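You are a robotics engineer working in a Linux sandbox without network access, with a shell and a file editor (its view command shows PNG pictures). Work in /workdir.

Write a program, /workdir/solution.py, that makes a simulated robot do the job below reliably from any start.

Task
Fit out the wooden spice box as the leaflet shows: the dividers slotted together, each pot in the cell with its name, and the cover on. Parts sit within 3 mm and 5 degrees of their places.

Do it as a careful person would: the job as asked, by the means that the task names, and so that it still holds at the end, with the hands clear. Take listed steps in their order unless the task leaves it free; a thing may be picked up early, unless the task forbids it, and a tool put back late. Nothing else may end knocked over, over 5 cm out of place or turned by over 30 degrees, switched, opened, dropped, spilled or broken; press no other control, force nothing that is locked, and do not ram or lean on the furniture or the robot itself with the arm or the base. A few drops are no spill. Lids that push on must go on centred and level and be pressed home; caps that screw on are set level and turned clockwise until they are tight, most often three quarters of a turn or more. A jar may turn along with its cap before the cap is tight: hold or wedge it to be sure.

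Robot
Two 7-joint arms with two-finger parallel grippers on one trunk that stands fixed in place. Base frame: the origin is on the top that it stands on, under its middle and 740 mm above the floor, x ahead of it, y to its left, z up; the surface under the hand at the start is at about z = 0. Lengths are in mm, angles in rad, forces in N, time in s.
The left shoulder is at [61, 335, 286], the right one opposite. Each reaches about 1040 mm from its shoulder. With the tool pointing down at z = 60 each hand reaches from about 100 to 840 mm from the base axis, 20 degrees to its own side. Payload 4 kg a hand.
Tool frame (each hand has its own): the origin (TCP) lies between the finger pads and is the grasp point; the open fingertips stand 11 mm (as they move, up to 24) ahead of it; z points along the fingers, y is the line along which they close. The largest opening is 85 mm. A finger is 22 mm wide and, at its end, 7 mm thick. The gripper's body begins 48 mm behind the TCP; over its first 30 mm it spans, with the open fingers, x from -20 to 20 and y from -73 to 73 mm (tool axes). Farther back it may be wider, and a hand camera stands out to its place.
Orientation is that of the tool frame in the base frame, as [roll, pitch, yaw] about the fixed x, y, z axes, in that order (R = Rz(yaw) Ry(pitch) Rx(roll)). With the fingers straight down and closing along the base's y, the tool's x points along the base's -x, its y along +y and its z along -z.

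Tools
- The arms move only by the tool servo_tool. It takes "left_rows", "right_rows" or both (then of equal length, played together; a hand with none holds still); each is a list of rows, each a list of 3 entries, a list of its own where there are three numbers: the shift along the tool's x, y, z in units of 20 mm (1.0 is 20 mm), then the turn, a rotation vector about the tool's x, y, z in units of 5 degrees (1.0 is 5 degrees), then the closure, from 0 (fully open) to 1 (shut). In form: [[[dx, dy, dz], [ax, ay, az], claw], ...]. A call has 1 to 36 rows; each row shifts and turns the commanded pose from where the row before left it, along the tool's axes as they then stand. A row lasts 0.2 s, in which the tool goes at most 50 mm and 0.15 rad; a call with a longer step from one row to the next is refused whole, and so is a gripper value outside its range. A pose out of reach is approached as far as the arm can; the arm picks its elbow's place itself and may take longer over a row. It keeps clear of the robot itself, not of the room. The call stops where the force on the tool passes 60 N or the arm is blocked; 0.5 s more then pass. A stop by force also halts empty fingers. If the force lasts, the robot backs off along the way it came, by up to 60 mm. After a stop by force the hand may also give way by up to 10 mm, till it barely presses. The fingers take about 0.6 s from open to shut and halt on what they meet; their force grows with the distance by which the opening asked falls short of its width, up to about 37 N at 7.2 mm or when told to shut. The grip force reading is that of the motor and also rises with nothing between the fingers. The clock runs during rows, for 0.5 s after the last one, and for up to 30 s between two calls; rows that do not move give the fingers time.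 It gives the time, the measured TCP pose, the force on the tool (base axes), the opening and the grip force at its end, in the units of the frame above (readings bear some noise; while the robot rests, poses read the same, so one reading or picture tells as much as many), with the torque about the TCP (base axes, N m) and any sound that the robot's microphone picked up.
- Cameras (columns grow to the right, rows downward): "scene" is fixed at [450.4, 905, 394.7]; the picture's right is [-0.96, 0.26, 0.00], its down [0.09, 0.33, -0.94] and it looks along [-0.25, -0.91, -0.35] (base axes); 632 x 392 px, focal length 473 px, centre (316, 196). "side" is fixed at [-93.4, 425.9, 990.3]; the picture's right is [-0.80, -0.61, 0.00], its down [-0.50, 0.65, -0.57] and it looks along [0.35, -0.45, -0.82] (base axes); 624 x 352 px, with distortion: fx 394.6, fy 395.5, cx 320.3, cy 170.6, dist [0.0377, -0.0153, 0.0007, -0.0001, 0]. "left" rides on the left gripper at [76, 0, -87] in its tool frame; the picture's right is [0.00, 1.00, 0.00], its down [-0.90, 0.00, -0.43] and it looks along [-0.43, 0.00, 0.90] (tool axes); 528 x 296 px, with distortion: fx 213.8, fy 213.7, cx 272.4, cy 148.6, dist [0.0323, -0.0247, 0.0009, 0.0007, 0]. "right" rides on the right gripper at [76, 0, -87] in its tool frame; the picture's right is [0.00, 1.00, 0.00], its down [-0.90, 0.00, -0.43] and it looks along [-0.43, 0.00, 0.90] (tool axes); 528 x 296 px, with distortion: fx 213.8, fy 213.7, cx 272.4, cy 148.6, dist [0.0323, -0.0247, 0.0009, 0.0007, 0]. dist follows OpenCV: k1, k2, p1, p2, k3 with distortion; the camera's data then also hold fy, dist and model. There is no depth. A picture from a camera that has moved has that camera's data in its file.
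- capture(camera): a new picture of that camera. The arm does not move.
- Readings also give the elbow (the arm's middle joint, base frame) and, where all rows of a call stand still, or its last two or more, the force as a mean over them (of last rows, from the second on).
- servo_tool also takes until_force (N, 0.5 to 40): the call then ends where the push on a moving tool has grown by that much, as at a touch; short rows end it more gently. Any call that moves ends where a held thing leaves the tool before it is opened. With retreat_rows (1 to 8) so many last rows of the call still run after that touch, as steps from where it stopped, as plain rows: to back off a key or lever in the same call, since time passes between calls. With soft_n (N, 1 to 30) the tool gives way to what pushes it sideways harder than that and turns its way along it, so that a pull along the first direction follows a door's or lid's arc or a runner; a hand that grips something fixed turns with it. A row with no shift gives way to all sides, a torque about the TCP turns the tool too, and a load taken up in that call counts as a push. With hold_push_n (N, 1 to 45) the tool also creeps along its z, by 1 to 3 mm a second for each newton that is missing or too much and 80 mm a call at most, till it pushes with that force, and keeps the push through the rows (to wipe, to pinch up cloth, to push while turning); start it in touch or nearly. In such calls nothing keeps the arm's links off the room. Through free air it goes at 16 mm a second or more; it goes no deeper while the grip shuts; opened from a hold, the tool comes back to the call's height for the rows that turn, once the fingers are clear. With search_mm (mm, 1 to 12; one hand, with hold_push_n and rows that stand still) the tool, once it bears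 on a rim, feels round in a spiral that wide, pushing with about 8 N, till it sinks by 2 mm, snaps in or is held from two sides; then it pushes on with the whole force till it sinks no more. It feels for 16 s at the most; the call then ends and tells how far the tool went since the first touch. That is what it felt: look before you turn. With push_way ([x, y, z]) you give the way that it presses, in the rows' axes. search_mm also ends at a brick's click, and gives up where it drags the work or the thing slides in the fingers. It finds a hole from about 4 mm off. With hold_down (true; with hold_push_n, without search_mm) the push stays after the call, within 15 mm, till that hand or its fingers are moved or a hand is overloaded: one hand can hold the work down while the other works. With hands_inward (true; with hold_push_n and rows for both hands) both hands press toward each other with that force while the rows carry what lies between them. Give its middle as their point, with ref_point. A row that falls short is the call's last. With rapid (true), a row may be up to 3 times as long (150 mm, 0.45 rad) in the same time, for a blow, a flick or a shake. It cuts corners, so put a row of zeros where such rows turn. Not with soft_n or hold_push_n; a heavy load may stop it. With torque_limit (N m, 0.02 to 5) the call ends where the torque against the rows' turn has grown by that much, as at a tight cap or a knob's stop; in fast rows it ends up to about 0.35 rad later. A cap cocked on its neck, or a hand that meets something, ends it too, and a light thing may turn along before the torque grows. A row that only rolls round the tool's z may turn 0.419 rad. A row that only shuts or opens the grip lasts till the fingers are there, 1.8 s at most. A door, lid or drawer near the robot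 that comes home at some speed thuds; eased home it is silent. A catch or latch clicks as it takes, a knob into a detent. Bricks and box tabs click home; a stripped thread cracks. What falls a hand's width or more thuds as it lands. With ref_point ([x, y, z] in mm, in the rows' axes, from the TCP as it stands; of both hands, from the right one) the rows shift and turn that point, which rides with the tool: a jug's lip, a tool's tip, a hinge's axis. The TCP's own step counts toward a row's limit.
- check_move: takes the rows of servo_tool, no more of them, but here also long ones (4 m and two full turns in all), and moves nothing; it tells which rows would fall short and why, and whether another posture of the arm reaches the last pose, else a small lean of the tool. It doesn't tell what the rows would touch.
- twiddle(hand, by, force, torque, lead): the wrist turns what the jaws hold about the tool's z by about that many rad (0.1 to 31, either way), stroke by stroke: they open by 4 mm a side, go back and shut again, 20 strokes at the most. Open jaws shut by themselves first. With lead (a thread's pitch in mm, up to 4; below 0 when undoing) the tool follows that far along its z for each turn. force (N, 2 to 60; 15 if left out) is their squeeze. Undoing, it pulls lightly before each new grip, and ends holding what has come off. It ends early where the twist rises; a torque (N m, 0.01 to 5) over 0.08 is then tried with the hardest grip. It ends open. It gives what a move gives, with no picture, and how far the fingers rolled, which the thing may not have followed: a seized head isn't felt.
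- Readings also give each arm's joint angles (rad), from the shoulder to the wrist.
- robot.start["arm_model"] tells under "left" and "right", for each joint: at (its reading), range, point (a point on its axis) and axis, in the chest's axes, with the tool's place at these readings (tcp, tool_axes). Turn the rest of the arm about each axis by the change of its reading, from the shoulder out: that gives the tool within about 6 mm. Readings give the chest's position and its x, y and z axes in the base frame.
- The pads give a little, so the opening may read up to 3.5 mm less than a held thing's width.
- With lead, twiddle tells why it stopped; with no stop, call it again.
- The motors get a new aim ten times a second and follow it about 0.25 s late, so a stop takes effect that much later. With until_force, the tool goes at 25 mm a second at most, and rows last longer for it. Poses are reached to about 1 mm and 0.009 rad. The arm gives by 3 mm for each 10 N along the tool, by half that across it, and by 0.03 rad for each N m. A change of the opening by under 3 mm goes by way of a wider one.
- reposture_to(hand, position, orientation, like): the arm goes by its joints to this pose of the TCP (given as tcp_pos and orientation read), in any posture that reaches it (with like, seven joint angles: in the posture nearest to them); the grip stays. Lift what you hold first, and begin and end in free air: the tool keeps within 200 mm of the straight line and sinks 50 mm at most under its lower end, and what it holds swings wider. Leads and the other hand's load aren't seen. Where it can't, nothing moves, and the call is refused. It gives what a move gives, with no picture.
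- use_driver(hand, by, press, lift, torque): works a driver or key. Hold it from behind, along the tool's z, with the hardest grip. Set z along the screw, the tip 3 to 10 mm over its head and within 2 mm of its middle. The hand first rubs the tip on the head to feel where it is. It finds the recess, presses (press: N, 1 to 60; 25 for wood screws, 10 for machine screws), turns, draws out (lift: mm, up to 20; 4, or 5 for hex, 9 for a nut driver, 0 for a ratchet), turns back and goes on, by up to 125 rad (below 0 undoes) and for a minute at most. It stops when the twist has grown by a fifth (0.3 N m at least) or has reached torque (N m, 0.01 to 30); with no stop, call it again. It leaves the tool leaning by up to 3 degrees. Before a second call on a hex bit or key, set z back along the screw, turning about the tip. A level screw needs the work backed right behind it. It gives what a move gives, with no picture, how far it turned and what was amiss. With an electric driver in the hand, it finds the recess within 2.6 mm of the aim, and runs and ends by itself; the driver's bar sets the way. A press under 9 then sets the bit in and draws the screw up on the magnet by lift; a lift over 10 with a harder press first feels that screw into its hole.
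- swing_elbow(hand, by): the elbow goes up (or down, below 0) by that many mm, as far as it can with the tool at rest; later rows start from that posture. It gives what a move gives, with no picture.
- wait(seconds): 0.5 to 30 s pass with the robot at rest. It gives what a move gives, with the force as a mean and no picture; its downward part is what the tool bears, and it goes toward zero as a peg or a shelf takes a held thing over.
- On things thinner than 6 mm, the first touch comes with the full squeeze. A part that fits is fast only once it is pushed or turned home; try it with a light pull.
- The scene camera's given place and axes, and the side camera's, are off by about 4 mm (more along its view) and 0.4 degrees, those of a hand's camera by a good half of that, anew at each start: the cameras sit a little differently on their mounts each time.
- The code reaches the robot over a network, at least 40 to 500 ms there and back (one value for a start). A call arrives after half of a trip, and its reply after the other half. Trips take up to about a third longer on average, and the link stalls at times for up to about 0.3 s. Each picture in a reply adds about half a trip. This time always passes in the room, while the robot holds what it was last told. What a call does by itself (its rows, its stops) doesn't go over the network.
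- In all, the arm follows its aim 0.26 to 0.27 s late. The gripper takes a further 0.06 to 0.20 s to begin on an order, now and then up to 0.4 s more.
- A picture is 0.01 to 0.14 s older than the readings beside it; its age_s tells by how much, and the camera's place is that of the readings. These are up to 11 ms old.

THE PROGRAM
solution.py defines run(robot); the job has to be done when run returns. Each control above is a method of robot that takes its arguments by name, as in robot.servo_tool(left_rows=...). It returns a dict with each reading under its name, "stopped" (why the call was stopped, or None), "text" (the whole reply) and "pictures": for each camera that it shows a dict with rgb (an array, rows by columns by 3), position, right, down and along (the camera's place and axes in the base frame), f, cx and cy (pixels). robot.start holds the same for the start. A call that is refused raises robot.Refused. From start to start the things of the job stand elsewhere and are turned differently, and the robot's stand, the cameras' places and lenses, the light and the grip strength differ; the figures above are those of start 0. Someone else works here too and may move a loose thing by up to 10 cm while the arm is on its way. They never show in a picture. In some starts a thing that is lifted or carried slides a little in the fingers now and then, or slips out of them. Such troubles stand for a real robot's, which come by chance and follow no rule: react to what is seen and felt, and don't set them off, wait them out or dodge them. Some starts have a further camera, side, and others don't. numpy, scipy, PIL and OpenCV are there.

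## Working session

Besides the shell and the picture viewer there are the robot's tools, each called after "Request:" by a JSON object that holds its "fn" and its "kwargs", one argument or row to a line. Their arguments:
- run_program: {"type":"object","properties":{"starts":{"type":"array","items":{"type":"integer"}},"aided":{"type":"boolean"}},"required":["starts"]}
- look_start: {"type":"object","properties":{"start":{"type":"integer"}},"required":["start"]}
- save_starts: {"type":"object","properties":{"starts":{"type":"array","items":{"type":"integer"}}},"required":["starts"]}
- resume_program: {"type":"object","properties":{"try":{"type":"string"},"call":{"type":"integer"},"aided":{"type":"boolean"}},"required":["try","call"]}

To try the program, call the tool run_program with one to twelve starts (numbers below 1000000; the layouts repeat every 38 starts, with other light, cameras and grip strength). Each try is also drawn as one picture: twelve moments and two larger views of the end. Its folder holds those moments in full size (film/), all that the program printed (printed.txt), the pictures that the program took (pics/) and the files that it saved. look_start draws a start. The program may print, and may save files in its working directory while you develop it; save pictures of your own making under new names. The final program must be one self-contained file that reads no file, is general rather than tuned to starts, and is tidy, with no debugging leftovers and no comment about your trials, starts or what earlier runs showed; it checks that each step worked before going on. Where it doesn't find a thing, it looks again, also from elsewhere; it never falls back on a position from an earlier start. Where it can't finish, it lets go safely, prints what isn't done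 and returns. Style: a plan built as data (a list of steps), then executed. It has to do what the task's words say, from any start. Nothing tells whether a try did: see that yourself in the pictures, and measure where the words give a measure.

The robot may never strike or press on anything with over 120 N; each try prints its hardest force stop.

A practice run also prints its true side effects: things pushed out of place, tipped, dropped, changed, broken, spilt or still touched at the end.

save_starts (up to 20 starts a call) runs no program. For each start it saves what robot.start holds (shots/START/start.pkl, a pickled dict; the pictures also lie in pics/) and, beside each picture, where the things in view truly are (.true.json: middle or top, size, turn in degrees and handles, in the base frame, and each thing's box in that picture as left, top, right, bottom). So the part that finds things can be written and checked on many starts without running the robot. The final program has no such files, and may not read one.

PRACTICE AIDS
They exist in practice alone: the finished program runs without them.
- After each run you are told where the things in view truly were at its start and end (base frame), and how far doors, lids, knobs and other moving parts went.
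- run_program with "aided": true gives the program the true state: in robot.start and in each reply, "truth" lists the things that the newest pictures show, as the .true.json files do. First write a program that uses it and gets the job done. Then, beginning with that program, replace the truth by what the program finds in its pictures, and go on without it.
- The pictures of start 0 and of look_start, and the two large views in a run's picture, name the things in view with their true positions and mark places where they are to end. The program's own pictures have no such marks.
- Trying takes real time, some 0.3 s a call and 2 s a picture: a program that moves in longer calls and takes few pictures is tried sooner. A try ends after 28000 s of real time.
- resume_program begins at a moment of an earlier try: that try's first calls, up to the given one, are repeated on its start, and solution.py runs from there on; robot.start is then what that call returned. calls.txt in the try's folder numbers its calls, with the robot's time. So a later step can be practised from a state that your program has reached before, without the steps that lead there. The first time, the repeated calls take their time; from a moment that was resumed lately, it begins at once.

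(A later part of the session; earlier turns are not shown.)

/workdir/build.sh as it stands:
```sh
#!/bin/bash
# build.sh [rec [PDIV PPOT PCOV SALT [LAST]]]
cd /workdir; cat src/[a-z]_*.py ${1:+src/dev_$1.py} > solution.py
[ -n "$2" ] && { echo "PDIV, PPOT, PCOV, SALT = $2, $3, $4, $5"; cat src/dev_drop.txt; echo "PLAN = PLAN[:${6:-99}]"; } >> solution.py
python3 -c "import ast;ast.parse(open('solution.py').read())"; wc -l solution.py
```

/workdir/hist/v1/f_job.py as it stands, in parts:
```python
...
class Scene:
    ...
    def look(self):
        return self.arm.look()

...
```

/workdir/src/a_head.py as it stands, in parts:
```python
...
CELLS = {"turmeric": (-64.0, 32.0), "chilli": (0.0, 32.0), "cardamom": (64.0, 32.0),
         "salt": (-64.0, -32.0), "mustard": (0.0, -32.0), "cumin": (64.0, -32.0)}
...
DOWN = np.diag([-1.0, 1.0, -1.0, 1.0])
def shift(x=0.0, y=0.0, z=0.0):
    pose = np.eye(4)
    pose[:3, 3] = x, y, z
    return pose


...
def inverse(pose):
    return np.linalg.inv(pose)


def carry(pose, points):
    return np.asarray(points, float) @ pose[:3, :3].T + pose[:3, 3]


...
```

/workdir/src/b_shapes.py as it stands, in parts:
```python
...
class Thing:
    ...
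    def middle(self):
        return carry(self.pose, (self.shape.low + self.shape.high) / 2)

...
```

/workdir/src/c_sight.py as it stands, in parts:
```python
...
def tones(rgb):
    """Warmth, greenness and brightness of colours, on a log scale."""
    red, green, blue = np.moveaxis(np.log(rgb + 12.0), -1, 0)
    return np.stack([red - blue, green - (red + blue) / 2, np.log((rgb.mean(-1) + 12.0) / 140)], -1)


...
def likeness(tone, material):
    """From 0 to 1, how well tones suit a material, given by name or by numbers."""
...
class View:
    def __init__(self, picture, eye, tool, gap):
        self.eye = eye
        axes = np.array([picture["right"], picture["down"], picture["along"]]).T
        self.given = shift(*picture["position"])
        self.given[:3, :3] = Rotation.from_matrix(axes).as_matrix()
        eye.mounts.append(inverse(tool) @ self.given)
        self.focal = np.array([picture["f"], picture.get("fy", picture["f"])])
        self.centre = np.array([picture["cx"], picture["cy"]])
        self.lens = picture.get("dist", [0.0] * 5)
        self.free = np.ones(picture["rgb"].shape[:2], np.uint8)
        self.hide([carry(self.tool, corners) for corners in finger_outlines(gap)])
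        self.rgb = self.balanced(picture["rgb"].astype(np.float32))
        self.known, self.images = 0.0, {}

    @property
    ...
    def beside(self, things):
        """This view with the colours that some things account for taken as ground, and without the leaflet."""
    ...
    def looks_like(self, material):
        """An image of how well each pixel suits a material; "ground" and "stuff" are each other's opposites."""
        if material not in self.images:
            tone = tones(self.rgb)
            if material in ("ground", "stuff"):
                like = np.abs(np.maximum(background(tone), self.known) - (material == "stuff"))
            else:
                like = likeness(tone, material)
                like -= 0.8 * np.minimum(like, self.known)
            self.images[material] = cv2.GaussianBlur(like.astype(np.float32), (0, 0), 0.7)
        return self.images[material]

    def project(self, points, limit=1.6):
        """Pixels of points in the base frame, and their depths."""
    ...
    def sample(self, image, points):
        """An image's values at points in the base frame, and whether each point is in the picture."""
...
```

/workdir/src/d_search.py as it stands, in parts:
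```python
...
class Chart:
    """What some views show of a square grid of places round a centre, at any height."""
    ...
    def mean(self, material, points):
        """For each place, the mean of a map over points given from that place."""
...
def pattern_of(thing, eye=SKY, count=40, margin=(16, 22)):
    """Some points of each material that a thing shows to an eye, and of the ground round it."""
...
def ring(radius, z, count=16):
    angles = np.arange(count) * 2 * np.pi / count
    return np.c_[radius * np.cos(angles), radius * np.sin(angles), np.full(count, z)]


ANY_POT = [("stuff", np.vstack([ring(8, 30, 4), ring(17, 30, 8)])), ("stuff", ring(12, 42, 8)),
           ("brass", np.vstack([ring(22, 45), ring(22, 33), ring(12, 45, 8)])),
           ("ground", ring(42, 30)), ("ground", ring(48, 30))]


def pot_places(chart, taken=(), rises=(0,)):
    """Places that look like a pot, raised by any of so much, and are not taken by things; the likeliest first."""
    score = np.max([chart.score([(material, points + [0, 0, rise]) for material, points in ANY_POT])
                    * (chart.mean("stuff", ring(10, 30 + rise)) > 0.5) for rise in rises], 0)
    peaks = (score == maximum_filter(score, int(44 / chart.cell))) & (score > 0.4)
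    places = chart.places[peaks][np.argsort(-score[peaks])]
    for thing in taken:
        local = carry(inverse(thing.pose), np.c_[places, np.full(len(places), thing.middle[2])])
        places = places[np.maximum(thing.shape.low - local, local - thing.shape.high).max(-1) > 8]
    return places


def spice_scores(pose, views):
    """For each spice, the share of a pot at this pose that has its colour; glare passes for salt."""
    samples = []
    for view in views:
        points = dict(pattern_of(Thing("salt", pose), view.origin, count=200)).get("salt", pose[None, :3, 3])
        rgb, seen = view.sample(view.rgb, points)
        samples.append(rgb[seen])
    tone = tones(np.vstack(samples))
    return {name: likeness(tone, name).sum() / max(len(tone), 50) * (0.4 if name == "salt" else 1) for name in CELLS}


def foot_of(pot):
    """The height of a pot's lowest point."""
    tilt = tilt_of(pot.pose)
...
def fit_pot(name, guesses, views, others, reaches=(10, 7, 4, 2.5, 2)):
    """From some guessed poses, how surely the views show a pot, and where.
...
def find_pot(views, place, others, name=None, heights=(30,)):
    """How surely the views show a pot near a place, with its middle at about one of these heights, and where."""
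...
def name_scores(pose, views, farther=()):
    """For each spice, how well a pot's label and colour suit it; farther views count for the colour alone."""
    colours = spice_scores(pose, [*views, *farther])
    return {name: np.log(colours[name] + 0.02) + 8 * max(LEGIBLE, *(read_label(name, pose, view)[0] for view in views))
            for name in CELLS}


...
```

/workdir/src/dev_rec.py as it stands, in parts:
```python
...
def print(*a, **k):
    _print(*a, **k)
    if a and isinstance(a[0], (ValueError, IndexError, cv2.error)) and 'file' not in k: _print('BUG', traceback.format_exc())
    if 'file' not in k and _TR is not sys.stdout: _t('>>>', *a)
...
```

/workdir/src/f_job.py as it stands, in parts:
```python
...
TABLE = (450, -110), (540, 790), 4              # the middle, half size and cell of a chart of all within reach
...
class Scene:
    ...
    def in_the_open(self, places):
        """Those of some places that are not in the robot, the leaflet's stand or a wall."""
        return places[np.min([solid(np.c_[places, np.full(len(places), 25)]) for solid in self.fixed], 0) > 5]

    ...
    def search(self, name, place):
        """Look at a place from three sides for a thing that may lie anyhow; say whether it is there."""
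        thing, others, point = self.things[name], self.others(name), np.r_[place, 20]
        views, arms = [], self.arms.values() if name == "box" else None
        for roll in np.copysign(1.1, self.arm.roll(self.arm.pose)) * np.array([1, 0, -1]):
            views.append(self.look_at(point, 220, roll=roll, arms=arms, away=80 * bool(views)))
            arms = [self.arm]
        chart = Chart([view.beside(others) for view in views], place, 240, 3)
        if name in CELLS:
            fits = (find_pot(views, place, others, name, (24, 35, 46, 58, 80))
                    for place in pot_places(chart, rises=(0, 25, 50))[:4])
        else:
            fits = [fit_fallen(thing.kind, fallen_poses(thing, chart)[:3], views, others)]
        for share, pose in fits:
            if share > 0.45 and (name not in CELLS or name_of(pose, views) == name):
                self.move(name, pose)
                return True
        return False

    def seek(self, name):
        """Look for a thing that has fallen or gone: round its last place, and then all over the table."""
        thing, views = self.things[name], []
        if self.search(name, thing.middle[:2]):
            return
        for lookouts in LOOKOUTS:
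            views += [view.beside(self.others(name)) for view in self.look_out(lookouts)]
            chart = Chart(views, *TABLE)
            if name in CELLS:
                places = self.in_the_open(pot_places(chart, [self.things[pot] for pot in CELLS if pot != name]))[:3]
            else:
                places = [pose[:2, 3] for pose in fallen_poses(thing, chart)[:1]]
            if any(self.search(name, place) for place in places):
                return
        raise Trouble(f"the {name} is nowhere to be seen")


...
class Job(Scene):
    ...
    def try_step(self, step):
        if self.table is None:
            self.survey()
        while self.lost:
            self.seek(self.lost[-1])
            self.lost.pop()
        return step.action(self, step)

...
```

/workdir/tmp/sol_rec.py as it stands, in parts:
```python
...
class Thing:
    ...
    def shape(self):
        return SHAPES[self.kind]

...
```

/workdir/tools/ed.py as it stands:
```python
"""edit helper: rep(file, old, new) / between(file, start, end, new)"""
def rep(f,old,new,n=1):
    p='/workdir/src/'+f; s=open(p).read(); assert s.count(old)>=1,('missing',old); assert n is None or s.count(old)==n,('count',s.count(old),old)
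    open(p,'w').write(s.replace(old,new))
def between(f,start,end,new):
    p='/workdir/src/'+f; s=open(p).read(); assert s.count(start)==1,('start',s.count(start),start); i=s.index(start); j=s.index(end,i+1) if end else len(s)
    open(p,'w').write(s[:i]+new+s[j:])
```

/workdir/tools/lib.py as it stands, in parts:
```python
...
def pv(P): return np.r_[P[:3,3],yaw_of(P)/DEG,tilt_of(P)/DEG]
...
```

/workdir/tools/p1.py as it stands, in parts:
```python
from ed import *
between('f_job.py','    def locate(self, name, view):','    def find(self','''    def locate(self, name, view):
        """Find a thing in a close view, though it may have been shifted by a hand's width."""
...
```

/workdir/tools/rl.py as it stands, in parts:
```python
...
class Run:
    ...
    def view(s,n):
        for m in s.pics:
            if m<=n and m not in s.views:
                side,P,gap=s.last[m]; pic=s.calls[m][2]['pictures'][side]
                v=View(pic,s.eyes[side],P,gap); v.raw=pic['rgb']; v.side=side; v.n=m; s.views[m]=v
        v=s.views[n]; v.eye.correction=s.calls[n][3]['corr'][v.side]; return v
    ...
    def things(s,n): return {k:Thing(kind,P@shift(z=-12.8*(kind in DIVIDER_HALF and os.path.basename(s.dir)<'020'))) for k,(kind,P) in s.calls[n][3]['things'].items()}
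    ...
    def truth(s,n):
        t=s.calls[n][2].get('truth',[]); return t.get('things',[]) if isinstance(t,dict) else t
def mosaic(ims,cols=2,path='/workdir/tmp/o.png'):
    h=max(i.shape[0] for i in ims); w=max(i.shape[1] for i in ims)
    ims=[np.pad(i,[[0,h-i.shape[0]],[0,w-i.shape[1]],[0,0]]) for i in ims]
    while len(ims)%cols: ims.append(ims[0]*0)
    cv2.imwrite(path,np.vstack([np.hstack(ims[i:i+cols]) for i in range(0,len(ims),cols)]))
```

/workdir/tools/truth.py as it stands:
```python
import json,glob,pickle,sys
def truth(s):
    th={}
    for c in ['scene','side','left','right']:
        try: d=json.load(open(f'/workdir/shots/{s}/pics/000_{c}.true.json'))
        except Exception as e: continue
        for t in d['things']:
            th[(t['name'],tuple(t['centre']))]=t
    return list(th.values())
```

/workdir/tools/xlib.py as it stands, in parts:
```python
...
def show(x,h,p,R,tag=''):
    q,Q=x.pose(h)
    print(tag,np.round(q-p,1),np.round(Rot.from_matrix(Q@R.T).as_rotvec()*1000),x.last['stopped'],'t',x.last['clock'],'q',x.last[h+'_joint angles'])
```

Request:
{"fn": "run_program", "kwargs": {
  "starts": [4,20,13,27,15,36],
  "aided": true
}}

```text
start 4: the program ran to its end; ended at 847 s after 448 calls; force stops 0; side effects: none; picture: runs/023_start4/film.png
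truly, at the start (base frame, mm): wooden spice box middle [442.0, -300.0, 19.0], turned 141.0 degrees; long divider middle [187.0, 117.0, 25.0], turned -45.0 degrees; short divider middle [153.0, 83.0, 25.0], turned -45.0 degrees; short divider middle [221.0, 151.0, 25.0], turned -45.0 degrees; turmeric pot middle [794.0, -560.0, 24.0], turned -6.0 degrees; chilli pot middle [600.0, -489.0, 25.0], turned 129.0 degrees; cardamom pot middle [627.0, -246.0, 25.0], turned -135.0 degrees; salt pot middle [877.0, -493.0, 24.0], turned -50.0 degrees; mustard pot middle [537.0, -480.0, 24.0], turned -3.0 degrees; cumin pot middle [573.0, -186.0, 24.0], turned 15.0 degrees; glazed cover middle [302.0, -130.0, 40.0], turned 42.0 degrees; divider board middle [272.0, 32.0, 11.0], turned -45.0 degrees; spice box leaflet middle [627.0, -19.0, 133.0], turned -44.0 degrees; jar board middle [718.0, -407.0, 6.0], turned -44.0 degrees
truly, at the end (base frame, mm): wooden spice box middle [443.0, -301.0, 19.0], turned 141.0 degrees; long divider middle [443.0, -301.0, 21.0], turned -39.0 degrees; short divider middle [468.0, -320.0, 21.0], turned -129.0 degrees; short divider middle [419.0, -281.0, 21.0], turned -129.0 degrees; turmeric pot middle [472.0, -366.0, 32.0], turned 140.0 degrees; chilli pot middle [422.0, -325.0, 32.0], turned 141.0 degrees; cardamom pot middle [373.0, -285.0, 32.0], turned 141.0 degrees; salt pot middle [512.0, -316.0, 32.0], turned 142.0 degrees; mustard pot middle [463.0, -276.0, 32.0], turned 140.0 degrees; cumin pot middle [413.0, -236.0, 32.0], turned 141.0 degrees; glazed cover middle [443.0, -301.0, 61.0], turned -39.0 degrees
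TEST DROP long divider
the long divider is not between the fingers
Done: install the long divider
Done: install the left divider
TEST DROP right divider
the right divider is not between the fingers
Done: install the right divider
Done: install the turmeric
TEST DROP chilli
the chilli is not between the fingers
Done: install the chilli
TEST DROP cardamom
the cardamom is not between the fingers
Done: install the cardamom
Done: install the salt
Done: install the mustard
Done: install the cumin
Done: look over the turmeric
Done: look over the chilli
Done: look over the cardamom
Done: look over the salt
Done: look over the mustard
Done: look over the cumin
Done: install the cover
clock 847 calls 448 cpu 117

start 20: the program ran to its end; ended at 4236 s after 1348 calls; force stops 0; side effects: none; picture: runs/023_start20/film.png
truly, at the start (base frame, mm): wooden spice box middle [358.0, -337.0, 19.0], turned -106.0 degrees; long divider middle [117.0, 107.0, 25.0], turned -46.0 degrees; short divider middle [83.0, 73.0, 25.0], turned -46.0 degrees; short divider middle [152.0, 140.0, 25.0], turned -46.0 degrees; turmeric pot middle [556.0, -255.0, 24.0], turned -111.0 degrees; chilli pot middle [738.0, -572.0, 24.0], turned -174.0 degrees; cardamom pot middle [440.0, -139.0, 24.0], turned 142.0 degrees; salt pot middle [518.0, -190.0, 24.0], turned 139.0 degrees; mustard pot middle [656.0, -627.0, 24.0], turned -76.0 degrees; cumin pot middle [727.0, -471.0, 36.0], turned 129.0 degrees; glazed cover middle [279.0, -61.0, 42.0], turned -46.0 degrees; spice box leaflet middle [548.0, 3.0, 133.0], turned -43.0 degrees; jar board middle [644.0, -454.0, 6.0], turned -59.0 degrees; divider board middle [201.0, 20.0, 11.0], turned -46.0 degrees
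truly, at the end (base frame, mm): wooden spice box middle [359.0, -337.0, 19.0], turned -106.0 degrees; long divider middle [359.0, -337.0, 21.0], turned 74.0 degrees; short divider middle [350.0, -368.0, 21.0], turned -16.0 degrees; short divider middle [367.0, -306.0, 21.0], turned 164.0 degrees; turmeric pot middle [407.0, -286.0, 32.0], turned -106.0 degrees; chilli pot middle [390.0, -346.0, 32.0], turned -106.0 degrees; cardamom pot middle [372.0, -408.0, 32.0], turned -106.0 degrees; salt pot middle [366.0, -181.0, 24.0], turned 149.0 degrees; mustard pot middle [656.0, -627.0, 24.0], turned -76.0 degrees; cumin pot middle [726.0, -471.0, 36.0], turned 128.0 degrees; glazed cover middle [279.0, -61.0, 42.0], turned -46.0 degrees
Done: install the long divider
TEST DROP left divider
the left divider is not between the fingers
Done: install the left divider
the right divider has moved
TEST DROP right divider
the right divider is not between the fingers
Done: install the right divider
TEST DROP turmeric
the turmeric is not between the fingers
Done: install the turmeric
Done: install the chilli
TEST DROP cardamom
the cardamom is not between the fingers
Done: install the cardamom
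TEST DROP salt
the salt is not between the fingers
the salt is nowhere to be seen
the salt is nowhere to be seen
the salt is nowhere to be seen
the salt is nowhere to be seen
the salt is nowhere to be seen
the salt is nowhere to be seen
the salt is nowhere to be seen
the salt is nowhere to be seen
the salt is nowhere to be seen
the salt is nowhere to be seen
the salt is nowhere to be seen
the salt is nowhere to be seen
the salt is nowhere to be seen
the salt is nowhere to be seen
Not done: install the salt
Not done: install the mustard
Not done: install the cumin
Not done: look over the turmeric
Not done: look over the chilli
Not done: look over the cardamom
Not done: look over the salt
Not done: look over the mustard
Not done: look over the cumin
Not done: install the cover
clock 4236 calls 1348 cpu 1717

start 13: the program ran to its end; ended at 1104 s after 538 calls; force stops 0; side effects: none; picture: runs/023_start13/film.png
truly, at the start (base frame, mm): wooden spice box middle [185.0, -80.0, 19.0], turned -90.0 degrees; long divider middle [271.0, 395.0, 25.0], turned -89.0 degrees; short divider middle [223.0, 394.0, 25.0], turned -89.0 degrees; short divider middle [319.0, 396.0, 25.0], turned -89.0 degrees; turmeric pot middle [208.0, -241.0, 36.0], turned -126.0 degrees; chilli pot middle [404.0, -313.0, 24.0], turned 0.0 degrees; cardamom pot middle [340.0, -141.0, 24.0], turned -43.0 degrees; salt pot middle [196.0, -526.0, 25.0], turned 1.0 degrees; mustard pot middle [378.0, -437.0, 24.0], turned 46.0 degrees; cumin pot middle [120.0, -419.0, 24.0], turned 96.0 degrees; glazed cover middle [100.0, 153.0, 36.0], turned -173.0 degrees; spice box leaflet middle [492.0, -25.0, 133.0], turned -88.0 degrees; jar board middle [265.0, -350.0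, 6.0], turned -90.0 degrees
truly, at the end (base frame, mm): wooden spice box middle [184.0, -79.0, 19.0], turned -90.0 degrees; long divider middle [184.0, -79.0, 21.0], turned 90.0 degrees; short divider middle [185.0, -111.0, 21.0], turned 0.0 degrees; short divider middle [184.0, -47.0, 21.0], turned -179.0 degrees; turmeric pot middle [216.0, -15.0, 32.0], turned -90.0 degrees; chilli pot middle [218.0, -79.0, 32.0], turned -91.0 degrees; cardamom pot middle [216.0, -143.0, 32.0], turned -90.0 degrees; salt pot middle [152.0, -15.0, 32.0], turned -90.0 degrees; mustard pot middle [151.0, -78.0, 32.0], turned -90.0 degrees; cumin pot middle [152.0, -143.0, 32.0], turned -90.0 degrees; glazed cover middle [184.0, -80.0, 61.0], turned -90.0 degrees
Done: install the long divider
Done: install the left divider
TEST DROP right divider
the right divider is not between the fingers
Done: install the right divider
TEST DROP turmeric
the turmeric is not between the fingers
Done: install the turmeric
Done: install the chilli
Done: install the cardamom
Done: install the salt
TEST DROP mustard
the mustard is not between the fingers
Done: install the mustard
TEST DROP cumin
the cumin is not between the fingers
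Done: install the cumin
Done: look over the turmeric
Done: look over the chilli
Done: look over the cardamom
Done: look over the salt
Done: look over the mustard
Done: look over the cumin
Done: install the cover
clock 1104 calls 538 cpu 162

start 27: the program ran to its end; ended at 945 s after 520 calls; force stops 0; side effects: none; picture: runs/023_start27/film.png
truly, at the start (base frame, mm): wooden spice box middle [231.0, -140.0, 19.0], turned -87.0 degrees; long divider middle [323.0, 352.0, 25.0], turned -92.0 degrees; short divider middle [275.0, 354.0, 25.0], turned -92.0 degrees; short divider middle [371.0, 350.0, 25.0], turned -92.0 degrees; turmeric pot middle [444.0, -352.0, 24.0], turned 13.0 degrees; chilli pot middle [179.0, -454.0, 25.0], turned 88.0 degrees; cardamom pot middle [257.0, -563.0, 24.0], turned -129.0 degrees; salt pot middle [361.0, -388.0, 36.0], turned 93.0 degrees; mustard pot middle [348.0, -309.0, 36.0], turned 56.0 degrees; cumin pot middle [183.0, -342.0, 24.0], turned -93.0 degrees; glazed cover middle [214.0, 119.0, 39.0], turned -90.0 degrees; spice box leaflet middle [536.0, -82.0, 133.0], turned -93.0 degrees; jar board middle [315.0, -400.0, 6.0], turned -90.0 degrees; divider board middle [318.0, 232.0, 11.0], turned -92.0 degrees
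truly, at the end (base frame, mm): wooden spice box middle [231.0, -141.0, 19.0], turned -87.0 degrees; long divider middle [231.0, -141.0, 21.0], turned 93.0 degrees; short divider middle [229.0, -109.0, 21.0], turned 3.0 degrees; short divider middle [233.0, -173.0, 21.0], turned -178.0 degrees; turmeric pot middle [259.0, -77.0, 32.0], turned -88.0 degrees; chilli pot middle [262.0, -138.0, 32.0], turned -87.0 degrees; cardamom pot middle [264.0, -205.0, 32.0], turned -87.0 degrees; salt pot middle [196.0, -80.0, 32.0], turned -87.0 degrees; mustard pot middle [199.0, -142.0, 32.0], turned -87.0 degrees; cumin pot middle [201.0, -208.0, 32.0], turned -86.0 degrees; glazed cover middle [231.0, -140.0, 61.0], turned 93.0 degrees; jar board middle [315.0, -400.0, 6.0], turned -90.0 degrees
Done: install the long divider
TEST DROP left divider
the left divider is not between the fingers
Done: install the left divider
TEST DROP right divider
the right divider is not between the fingers
Done: install the right divider
Done: install the turmeric
Done: install the chilli
Done: install the cardamom
Done: install the salt
Done: install the mustard
TEST DROP cumin
the cumin is not between the fingers
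Done: install the cumin
Done: look over the turmeric
Done: look over the chilli
Done: look over the cardamom
Done: look over the salt
Done: look over the mustard
Done: look over the cumin
TEST DROP cover
the cover is not between the fingers
Done: install the cover
clock 945 calls 520 cpu 138

start 15: the program ran to its end; ended at 1040 s after 480 calls; force stops 0; side effects: none; picture: runs/023_start15/film.png
truly, at the start (base frame, mm): wooden spice box middle [367.0, -138.0, 19.0], turned 19.0 degrees; long divider middle [401.0, 338.0, 25.0], turned -87.0 degrees; short divider middle [353.0, 336.0, 25.0], turned -87.0 degrees; short divider middle [449.0, 340.0, 25.0], turned -87.0 degrees; turmeric pot middle [254.0, -308.0, 24.0], turned 68.0 degrees; chilli pot middle [522.0, -395.0, 30.0], turned -167.0 degrees; cardamom pot middle [277.0, -386.0, 24.0], turned -81.0 degrees; salt pot middle [280.0, -491.0, 24.0], turned 40.0 degrees; mustard pot middle [402.0, -380.0, 36.0], turned -62.0 degrees; cumin pot middle [553.0, -474.0, 24.0], turned -23.0 degrees; glazed cover middle [365.0, 121.0, 42.0], turned 91.0 degrees; spice box leaflet middle [616.0, -44.0, 133.0], turned -91.0 degrees; jar board middle [415.0, -400.0, 6.0], turned -90.0 degrees; divider board middle [407.0, 218.0, 11.0], turned -87.0 degrees
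truly, at the end (base frame, mm): wooden spice box middle [367.0, -138.0, 19.0], turned 19.0 degrees; long divider middle [367.0, -138.0, 21.0], turned -161.0 degrees; short divider middle [337.0, -148.0, 21.0], turned -71.0 degrees; short divider middle [397.0, -127.0, 21.0], turned 109.0 degrees; turmeric pot middle [298.0, -129.0, 32.0], turned 19.0 degrees; chilli pot middle [356.0, -107.0, 32.0], turned 19.0 degrees; cardamom pot middle [416.0, -86.0, 32.0], turned 20.0 degrees; salt pot middle [317.0, -189.0, 32.0], turned 20.0 degrees; mustard pot middle [377.0, -168.0, 32.0], turned 20.0 degrees; cumin pot middle [438.0, -148.0, 32.0], turned 19.0 degrees; glazed cover middle [368.0, -138.0, 61.0], turned -161.0 degrees; jar board middle [415.0, -400.0, 6.0], turned -90.0 degrees
TEST DROP long divider
the long divider is not between the fingers
Done: install the long divider
Done: install the left divider
Done: install the right divider
the turmeric has moved
the turmeric is not in sight
Done: install the turmeric
TEST DROP chilli
the chilli is not between the fingers
Done: install the chilli
TEST DROP cardamom
the cardamom is not between the fingers
Done: install the cardamom
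Done: install the salt
TEST DROP mustard
the mustard is not between the fingers
Done: install the mustard
Done: install the cumin
Done: look over the turmeric
Done: look over the chilli
Done: look over the cardamom
Done: look over the salt
Done: look over the mustard
Done: look over the cumin
Done: install the cover
clock 1040 calls 480 cpu 152

start 36: the program ran to its end; ended at 840 s after 429 calls; force stops 0; side effects: none; picture: runs/023_start36/film.png
truly, at the start (base frame, mm): wooden spice box middle [372.0, -108.0, 19.0], turned 3.0 degrees; long divider middle [405.0, 353.0, 25.0], turned -88.0 degrees; short divider middle [357.0, 351.0, 25.0], turned -88.0 degrees; short divider middle [453.0, 354.0, 25.0], turned -88.0 degrees; turmeric pot middle [550.0, -379.0, 24.0], turned -19.0 degrees; chilli pot middle [432.0, -399.0, 36.0], turned 33.0 degrees; cardamom pot middle [375.0, -277.0, 36.0], turned -133.0 degrees; salt pot middle [559.0, -467.0, 24.0], turned 100.0 degrees; mustard pot middle [276.0, -469.0, 24.0], turned 156.0 degrees; cumin pot middle [352.0, -576.0, 24.0], turned -65.0 degrees; glazed cover middle [251.0, 147.0, 36.0], turned -66.0 degrees; spice box leaflet middle [628.0, -62.0, 133.0], turned -90.0 degrees; jar board middle [415.0, -400.0, 6.0], turned -90.0 degrees; divider board middle [409.0, 233.0, 11.0], turned -88.0 degrees
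truly, at the end (base frame, mm): wooden spice box middle [372.0, -108.0, 19.0], turned 3.0 degrees; long divider middle [372.0, -108.0, 21.0], turned -177.0 degrees; short divider middle [404.0, -107.0, 21.0], turned 93.0 degrees; short divider middle [340.0, -110.0, 21.0], turned -87.0 degrees; turmeric pot middle [306.0, -80.0, 32.0], turned 2.0 degrees; chilli pot middle [372.0, -77.0, 32.0], turned 4.0 degrees; cardamom pot middle [433.0, -74.0, 32.0], turned 3.0 degrees; salt pot middle [310.0, -144.0, 32.0], turned 4.0 degrees; mustard pot middle [373.0, -140.0, 32.0], turned 3.0 degrees; cumin pot middle [439.0, -137.0, 32.0], turned 4.0 degrees; glazed cover middle [373.0, -108.0, 61.0], turned 3.0 degrees; jar board middle [415.0, -400.0, 6.0], turned -90.0 degrees
Done: install the long divider
TEST DROP left divider
the left divider is not between the fingers
Done: install the left divider
Done: install the right divider
TEST DROP turmeric
the turmeric is not between the fingers
Done: install the turmeric
Done: install the chilli
Done: install the cardamom
TEST DROP salt
the salt is not between the fingers
Done: install the salt
TEST DROP mustard
the mustard is not between the fingers
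Done: install the mustard
TEST DROP cumin
the cumin is not between the fingers
Done: install the cumin
Done: look over the turmeric
Done: look over the chilli
Done: look over the cardamom
Done: look over the salt
Done: look over the mustard
Done: look over the cumin
TEST DROP cover
the cover is not between the fingers
Done: install the cover
clock 840 calls 429 cpu 135
```

```bash
cd /workdir; n=$(grep -n 'TEST DROP salt' runs/023_start20/trace.txt | cut -d: -f1); sed -n "$n,+42p" runs/023_start20/trace.txt | sed -E 's/J \[[^]]*\]//; s/ +/ /g; s/\[ /[/g' | grep -v 'go>travel' | cut -c1-150; ls -la runs/023_start20
```

```text
>>> TEST DROP salt
>>> the salt is not between the fingers
#361 642s carry_out>recover>step r[1] [368.8 -257.6 148.7] F [0.5 0.3 0.5] gap 58.5 
#362 644s carry_out>recover>step r[7] [368.8 -257.6 148.7] F [0.6 0.2 0.1] gap 58.5 
#364 647s PIC right seek>search>look_at
#366 650s PIC right seek>search>look_at
#368 653s PIC right seek>search>look_at
 search salt at [369. -257.5] False [369. -257.5 -0. 139.5 0. ] (20.3s)
#370 676s PIC right try_step>seek>look_out
#371 678s travel>go>straighten r[0] [352.3 -224. 428.8] F [0.3 -0.2 -0.7] gap 58.5 
#373 681s PIC right try_step>seek>look_out
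#375 683s PIC right try_step>seek>look_out
#377 686s PIC left try_step>seek>look_out
#379 688s PIC left try_step>seek>look_out
#380 692s park>travel>go l[14] [442.3 -49.4 696.5] F [0.7 -0.9 0.6] gap 44.8 
#382 695s PIC right <genexpr>>search>look_at
#384 700s PIC right <genexpr>>search>look_at
#386 703s PIC right <genexpr>>search>look_at
 search salt at [410. -888.] False [369. -257.5 -0. 139.5 0. ] (18.2s)
#388 724s PIC right <genexpr>>search>look_at
#390 730s PIC right <genexpr>>search>look_at
#392 736s PIC right <genexpr>>search>look_at
 search salt at [818. -888.] False [369. -257.5 -0. 139.5 0. ] (18.4s)
#395 764s PIC right <genexpr>>search>look_at
#397 766s PIC right <genexpr>>search>look_at
total 260124
drwxr-xr-x  4 agent agent      4096 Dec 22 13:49 .
drwxr-xr-x 78 agent agent      4096 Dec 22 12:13 ..
-rw-r--r--  1 agent agent     30579 Jan  1  1970 calls.txt
drwxr-xr-x  2 agent agent      4096 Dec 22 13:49 film
-rw-r--r--  1 agent agent   1485968 Jan  1  1970 film.png
drwxr-xr-x  2 agent agent     36864 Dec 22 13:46 pics
-rw-r--r--  1 agent agent      1272 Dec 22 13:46 printed.txt
-rw-r--r--  1 agent agent 264512833 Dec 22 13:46 rec.pkl
-rw-r--r--  1 agent agent    112239 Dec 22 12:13 solution.py
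-rw-r--r--  1 agent agent    150178 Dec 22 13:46 trace.txt
```

```bash
cd /workdir/tools; python3 - <<'E'
from rl import *
R=Run('023_start20'); ns=[364,366,368,370,373,375]
mosaic([show(R.view(n),1.1) for n in ns],3)
for n in ns: print(n,[(x['centre'],x['tilt']) for x in R.truth(n) if 'salt' in x['name']])
T=R.things(364); others=[t for k,t in T.items() if k!='salt']; V=[R.view(n) for n in ns[:3]]
pickle.dump([(R.calls[n],R.last[n]) for n in ns+[377,379]],open('/workdir/tmp/salt20.pkl','wb'))
chart=Chart([v.beside(others) for v in V],[369,-257.5],240,3)
P=pot_places(chart,rises=(0,25,50)); print(P[:8])
i,j=np.argmin(abs(chart.xs-366)),np.argmin(abs(chart.ys+181))
print([(m,chart.mean(m,p)[i,j].round(2)) for m,p in ANY_POT], chart.mean('stuff',ring(10,30))[i,j])
for p in P[:4]:
    share,pose=find_pot(V,p,others,'salt',(24,35,46,58,80)); print(p,share,pv(pose),name_scores(pose,V))
E
```

```text
364 [([366.0, -181.0, 24.0], 180)]
366 [([366.0, -181.0, 24.0], 180)]
368 [([366.0, -181.0, 24.0], 180)]
370 [([366.0, -181.0, 24.0], 180)]
373 [([366.0, -181.0, 24.0], 180)]
375 [([366.0, -181.0, 24.0], 180)]
[[ 255.   -65.5]
 [ 228.   -47.5]
 [ 315.   -56.5]
 [ 291.   -35.5]
 [ 147.  -317.5]
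 [ 408.  -269.5]
 [ 189.  -326.5]
 [ 174.  -254.5]]
[('stuff', np.float32(0.58)), ('stuff', np.float32(0.59)), ('brass', np.float32(0.0)), ('ground', np.float32(0.84)), ('ground', np.float32(0.83))] 0.5809246
[255.  -65.5] 0.07142857142857142 [ 277.2   -68.77   24.5  -136.91   90.  ] {'turmeric': np.float32(1.3110697), 'chilli': np.float32(1.7077723), 'cardamom': np.float32(0.6393726), 'salt': np.float32(1.9692852), 'mustard': np.float32(3.237472), 'cumin': np.float32(1.6831222)}
[228.  -47.5] 0.15 [229.2  -46.11  11.95   0.     0.  ] {'turmeric': np.float32(1.1098447), 'chilli': np.float32(1.0184362), 'cardamom': np.float32(0.6555424), 'salt': np.float32(2.56632), 'mustard': np.float32(3.5142908), 'cumin': np.float32(2.427978)}
[315.  -56.5] 0.08791208791208792 [301.39 -65.25  36.5   72.67  90.  ] {'turmeric': np.float32(1.3802049), 'chilli': np.float32(1.7638674), 'cardamom': np.float32(0.6563513), 'salt': np.float32(1.5195851), 'mustard': np.float32(3.1083124), 'cumin': np.float32(1.919482)}
[291.  -35.5] 0.10101010101010101 [282.84 -58.52  14.8  134.81  48.92] {'turmeric': np.float32(1.2314749), 'chilli': np.float32(1.6143651), 'cardamom': np.float32(0.66540956), 'salt': np.float32(1.2532213), 'mustard': np.float32(3.1130018), 'cumin': np.float32(1.8248711)}
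```

View /workdir/tmp/o.png

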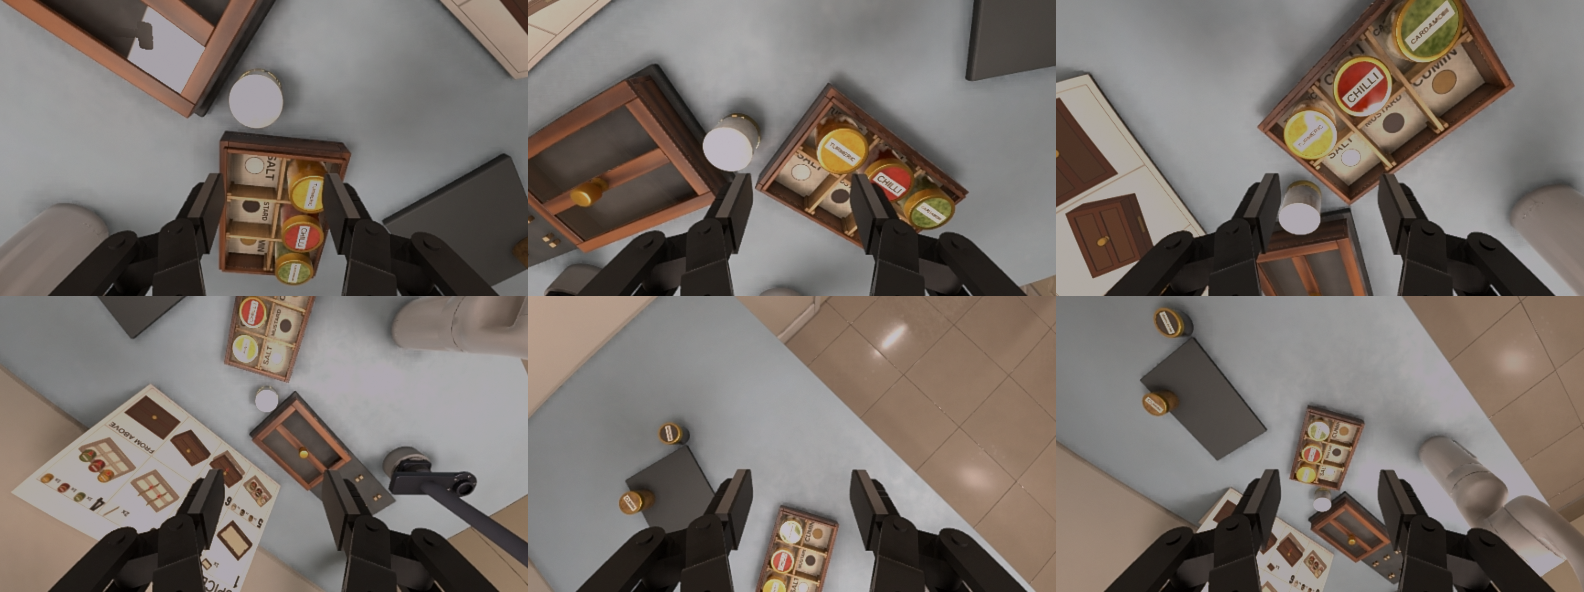

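```bash
cd /workdir/tools; python3 - <<'E'
from rl import *
R=Run('023_start20'); ns=[364,366,368,370,375,377,379]
pose=shift(366,-181,47.5)@DOWN
for n in ns:
    v=R.view(n); out=[]
    for pts in (np.vstack([ring(8,47.5),ring(17,47.5)])+[366,-181,0], ring(45,0,32)+[366,-181,0]):
        rgb,seen=v.sample(v.rgb,pts); out.append(np.median(tones(rgb[seen]),0).round(2) if seen.any() else None)
    pts=dict(pattern_of(Thing('salt',pose),v.origin,count=400))['salt']; side=pts[pts[:,2]<46]
    rgb,seen=v.sample(v.rgb,side) if len(side) else (None,np.zeros(1,bool))
    print(n,'base',out[0],'table',out[1],'side',np.median(tones(rgb[seen]),0).round(2) if seen.any() else None, 'max',v.raw.max())
T=R.things(364); others=[t for k,t in T.items() if k!='salt']; V=[R.view(n) for n in ns[:3]]
share,pose=find_pot(V,np.array([368,-184.]),others,'salt',(24,35,46,58,80)); print(share,pv(pose),name_scores(pose,V))
for v in V:
    s,p=fit_pot('salt',[pose],[v],others,(7,4,2.5,2)); print(s,pv(p))
print('cover',pv(T['cover'].pose))
mosaic([cv2.resize(show(v,1.1)[max(int(c[1])-50,0):int(c[1])+50,int(c[0])-60:int(c[0])+60],None,fx=4,fy=4,interpolation=cv2.INTER_CUBIC) for v in [R.view(n) for n in (364,366,368,370)] for c in v.project(np.array([[366,-181,30.]]))[0]],4)
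E
```

```text
364 base [-0.01 -0.03  0.15] table [ 0.01 -0.   -0.24] side None max 255
366 base [-0.01 -0.03  0.27] table [ 0.01 -0.01 -0.04] side [ 0.16 -0.   -0.17] max 255
368 base [-0.01 -0.03  0.19] table [ 0.   -0.03 -0.11] side [ 0.16 -0.01 -0.4 ] max 255
370 base [-0.01 -0.04  0.19] table [ 0.01 -0.01  0.02] side [ 0.   -0.03  0.08] max 255
375 base [-0.01 -0.03  0.17] table [ 0.02 -0.02 -0.14] side [ 0.15 -0.02 -0.36] max 255
377 base None table None side None max 255
379 base None table None side None max 244
0.6412213740458015 [ 365.73 -180.82   47.55  180.    180.  ] {'turmeric': np.float32(0.4879899), 'chilli': np.float32(0.49060774), 'cardamom': np.float32(0.52035403), 'salt': np.float32(1.713299), 'mustard': np.float32(1.1294796), 'cumin': np.float32(0.51659226)}
0.6578947368421053 [ 365.45 -180.9    47.55  180.    180.  ]
0.6304347826086957 [ 365.93 -180.76   47.55  180.    180.  ]
0.6170212765957447 [ 365.43 -180.82   47.55  180.    180.  ]
cover [282. -68.   7. 135.   0.]
```

View /workdir/tmp/o.png

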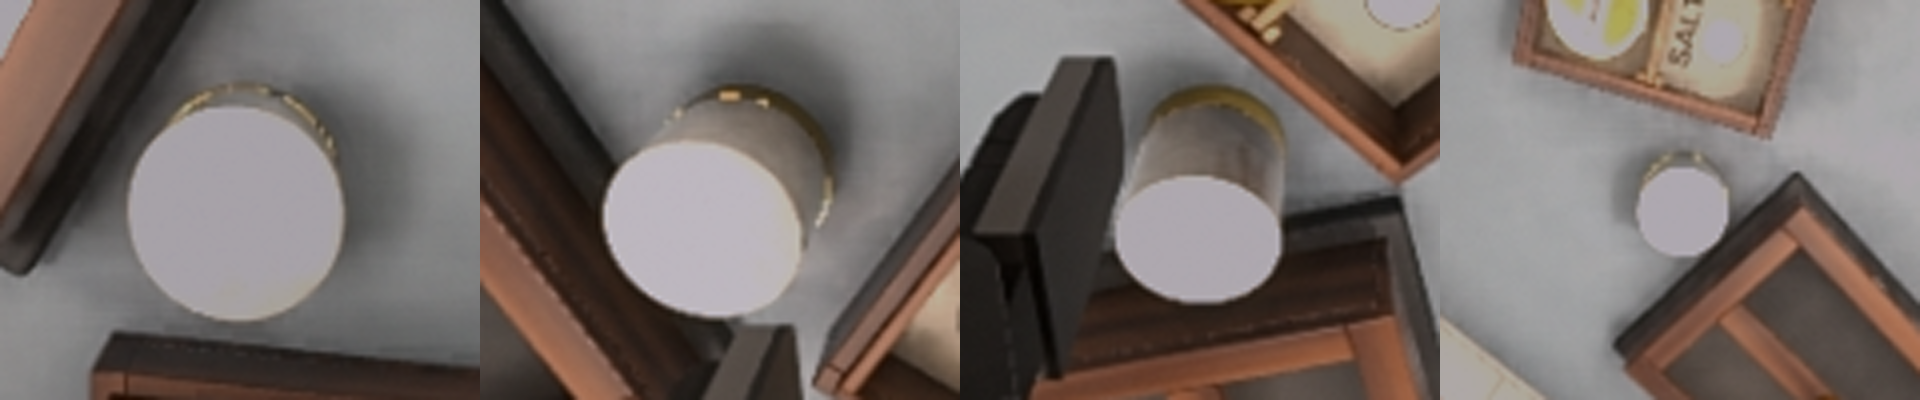

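```bash
cd /workdir/tools; python3 - <<'E'
from ed import *
rep('c_sight.py','''        self.known, self.images = 0.0, {}
''','''        self.white = picture["rgb"].min(-1) > 240                   # too bright to have a colour
        self.known, self.images = 0.0, {}
''')
rep('c_sight.py','''        """An image of how well each pixel suits a material; "ground" and "stuff" are each other's opposites."""''',
 '''        """An image of how well each pixel suits a material, or is "ground" or else "stuff", "white" or else "dull"."""''')
rep('c_sight.py','''            else:
                like = likeness(tone, material)
''','''            elif material in ("white", "dull"):
                like = self.white == (material == "white")
            else:
                like = likeness(tone, material)
''')
between('d_search.py','''ANY_POT = [''','''def spice_scores''','''ANY_POT = [("stuff", np.vstack([ring(8, 30, 4), ring(17, 30, 8)])), ("stuff", ring(12, 42, 8)),
           ("brass", np.vstack([ring(22, 45), ring(22, 33), ring(12, 45, 8)])),
           ("ground", ring(42, 30)), ("ground", ring(48, 30))]
UPTURNED = [[(base, ring(8, 47, 4)), (base, ring(18, 47)), (around, ring(31, 47)), (around, ring(42, 47))]
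            for base, around in (("white", "dull"), ("stuff", "ground"))]


def pot_places(chart, taken=(), rises=(0,), pattern=ANY_POT):
    """Places that look like a pot, raised by any of so much, and are not taken by things; the likeliest first."""
    score = np.max([chart.score([(material, points + [0, 0, rise]) for material, points in pattern])
                    * (chart.mean(pattern[0][0], ring(10, pattern[0][1][0, 2] + rise)) > 0.5) for rise in rises], 0)
    peaks = (score == maximum_filter(score, int(44 / chart.cell))) & (score > 0.4)
    places = chart.places[peaks][np.argsort(-score[peaks])]
    for thing in taken:
        local = carry(inverse(thing.pose), np.c_[places, np.full(len(places), thing.middle[2])])
        places = places[np.maximum(thing.shape.low - local, local - thing.shape.high).max(-1) > 8]
    return places


def fallen_pot_places(chart, taken=(), rises=(0,)):
    """The likeliest places of a pot that may show no lid, taken in turn from each way it can look."""
    ranks = [pot_places(chart, taken, rises, pattern)[:count] for pattern, count in zip([ANY_POT, *UPTURNED], (4, 2, 2))]
    places = []
    for place in itertools.chain(*itertools.zip_longest(*ranks)):
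        if place is not None and all(np.linalg.norm(place - other) > 20 for other in places):
            places.append(place)
    return np.reshape(places, (-1, 2))


''')
rep('f_job.py','''                    for place in pot_places(chart, rises=(0, 25, 50))[:4])''','''                    for place in fallen_pot_places(chart, rises=(0, 25, 50)))''')
rep('f_job.py','''                places = self.in_the_open(pot_places(chart, [self.things[pot] for pot in CELLS if pot != name]))[:3]''','''                taken = [self.things[pot] for pot in CELLS if pot != name]
                places = self.in_the_open(fallen_pot_places(chart, taken))[:4]''')
rep('f_job.py','''            self.seek(self.lost[-1])
            self.lost.pop()
''','''            self.seek(self.lost.pop())
''')
E
python3 - <<'E'
import sys; sys.path.insert(0,'/workdir/tools')
from rl import *
R=Run('023_start20'); T=R.things(364); others=[t for k,t in T.items() if k!='salt']
for ns,c in (([364,366,368],([369,-257.5],240,3)),([370,373,375,377,379],TABLE)):
    chart=Chart([R.view(n).beside(others) for n in ns],*c)
    for p in [ANY_POT,*UPTURNED]: print(pot_places(chart,rises=(0,25,50) if len(ns)==3 else (0,),pattern=p)[:5].tolist())
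    print(fallen_pot_places(chart).tolist())
E
```

```text
[[255.0, -65.5], [228.0, -47.5], [315.0, -56.5], [291.0, -35.5], [147.0, -317.5]]
[[363.0, -179.5], [327.0, -128.5], [198.0, -179.5], [156.0, -182.5]]
[[363.0, -173.5], [420.0, -275.5], [417.0, -296.5], [303.0, -143.5], [327.0, -92.5]]
[[228.0, -47.5], [363.0, -179.5], [408.0, -269.5], [306.0, -119.5]]
[[658.0, -628.0], [406.0, -284.0], [410.0, -888.0], [818.0, -888.0], [978.0, -728.0]]
[[366.0, -184.0], [142.0, -100.0], [82.0, -444.0], [178.0, -544.0], [126.0, -492.0]]
[[658.0, -624.0], [366.0, -176.0], [410.0, -288.0], [30.0, 8.0], [-74.0, 392.0]]
[[658.0, -628.0], [366.0, -184.0], [406.0, -284.0], [142.0, -100.0], [410.0, -888.0], [818.0, -888.0]]
```

```bash
cd /workdir; rm -rf runs/023_start20/pics; ./build.sh rec 0.25 0.45 0.3 2; cp -r src hist/v10; cd tools; timeout 200 python3 -W ignore dry.py 3 7 | cut -c1-250
```

```text
2178 solution.py
3 OK long:r/10(279,0.82,0.54) left:r/10(359,0.65,0.70) righ:l(279,0.69,0.70) turm:r chil:l/10 card:l/9 salt:r/10 must:r cumi:r cove:r | 426s 174 calls 78 pics cpu 2
7 OK long:l(279,0.78,0.54) left:l(279,0.83,0.54) righ:l(279,0.83,0.54) turm:r chil:r card:r/9 salt:r must:r cumi:r cove:r | 408s 171 calls 78 pics cpu 2
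```

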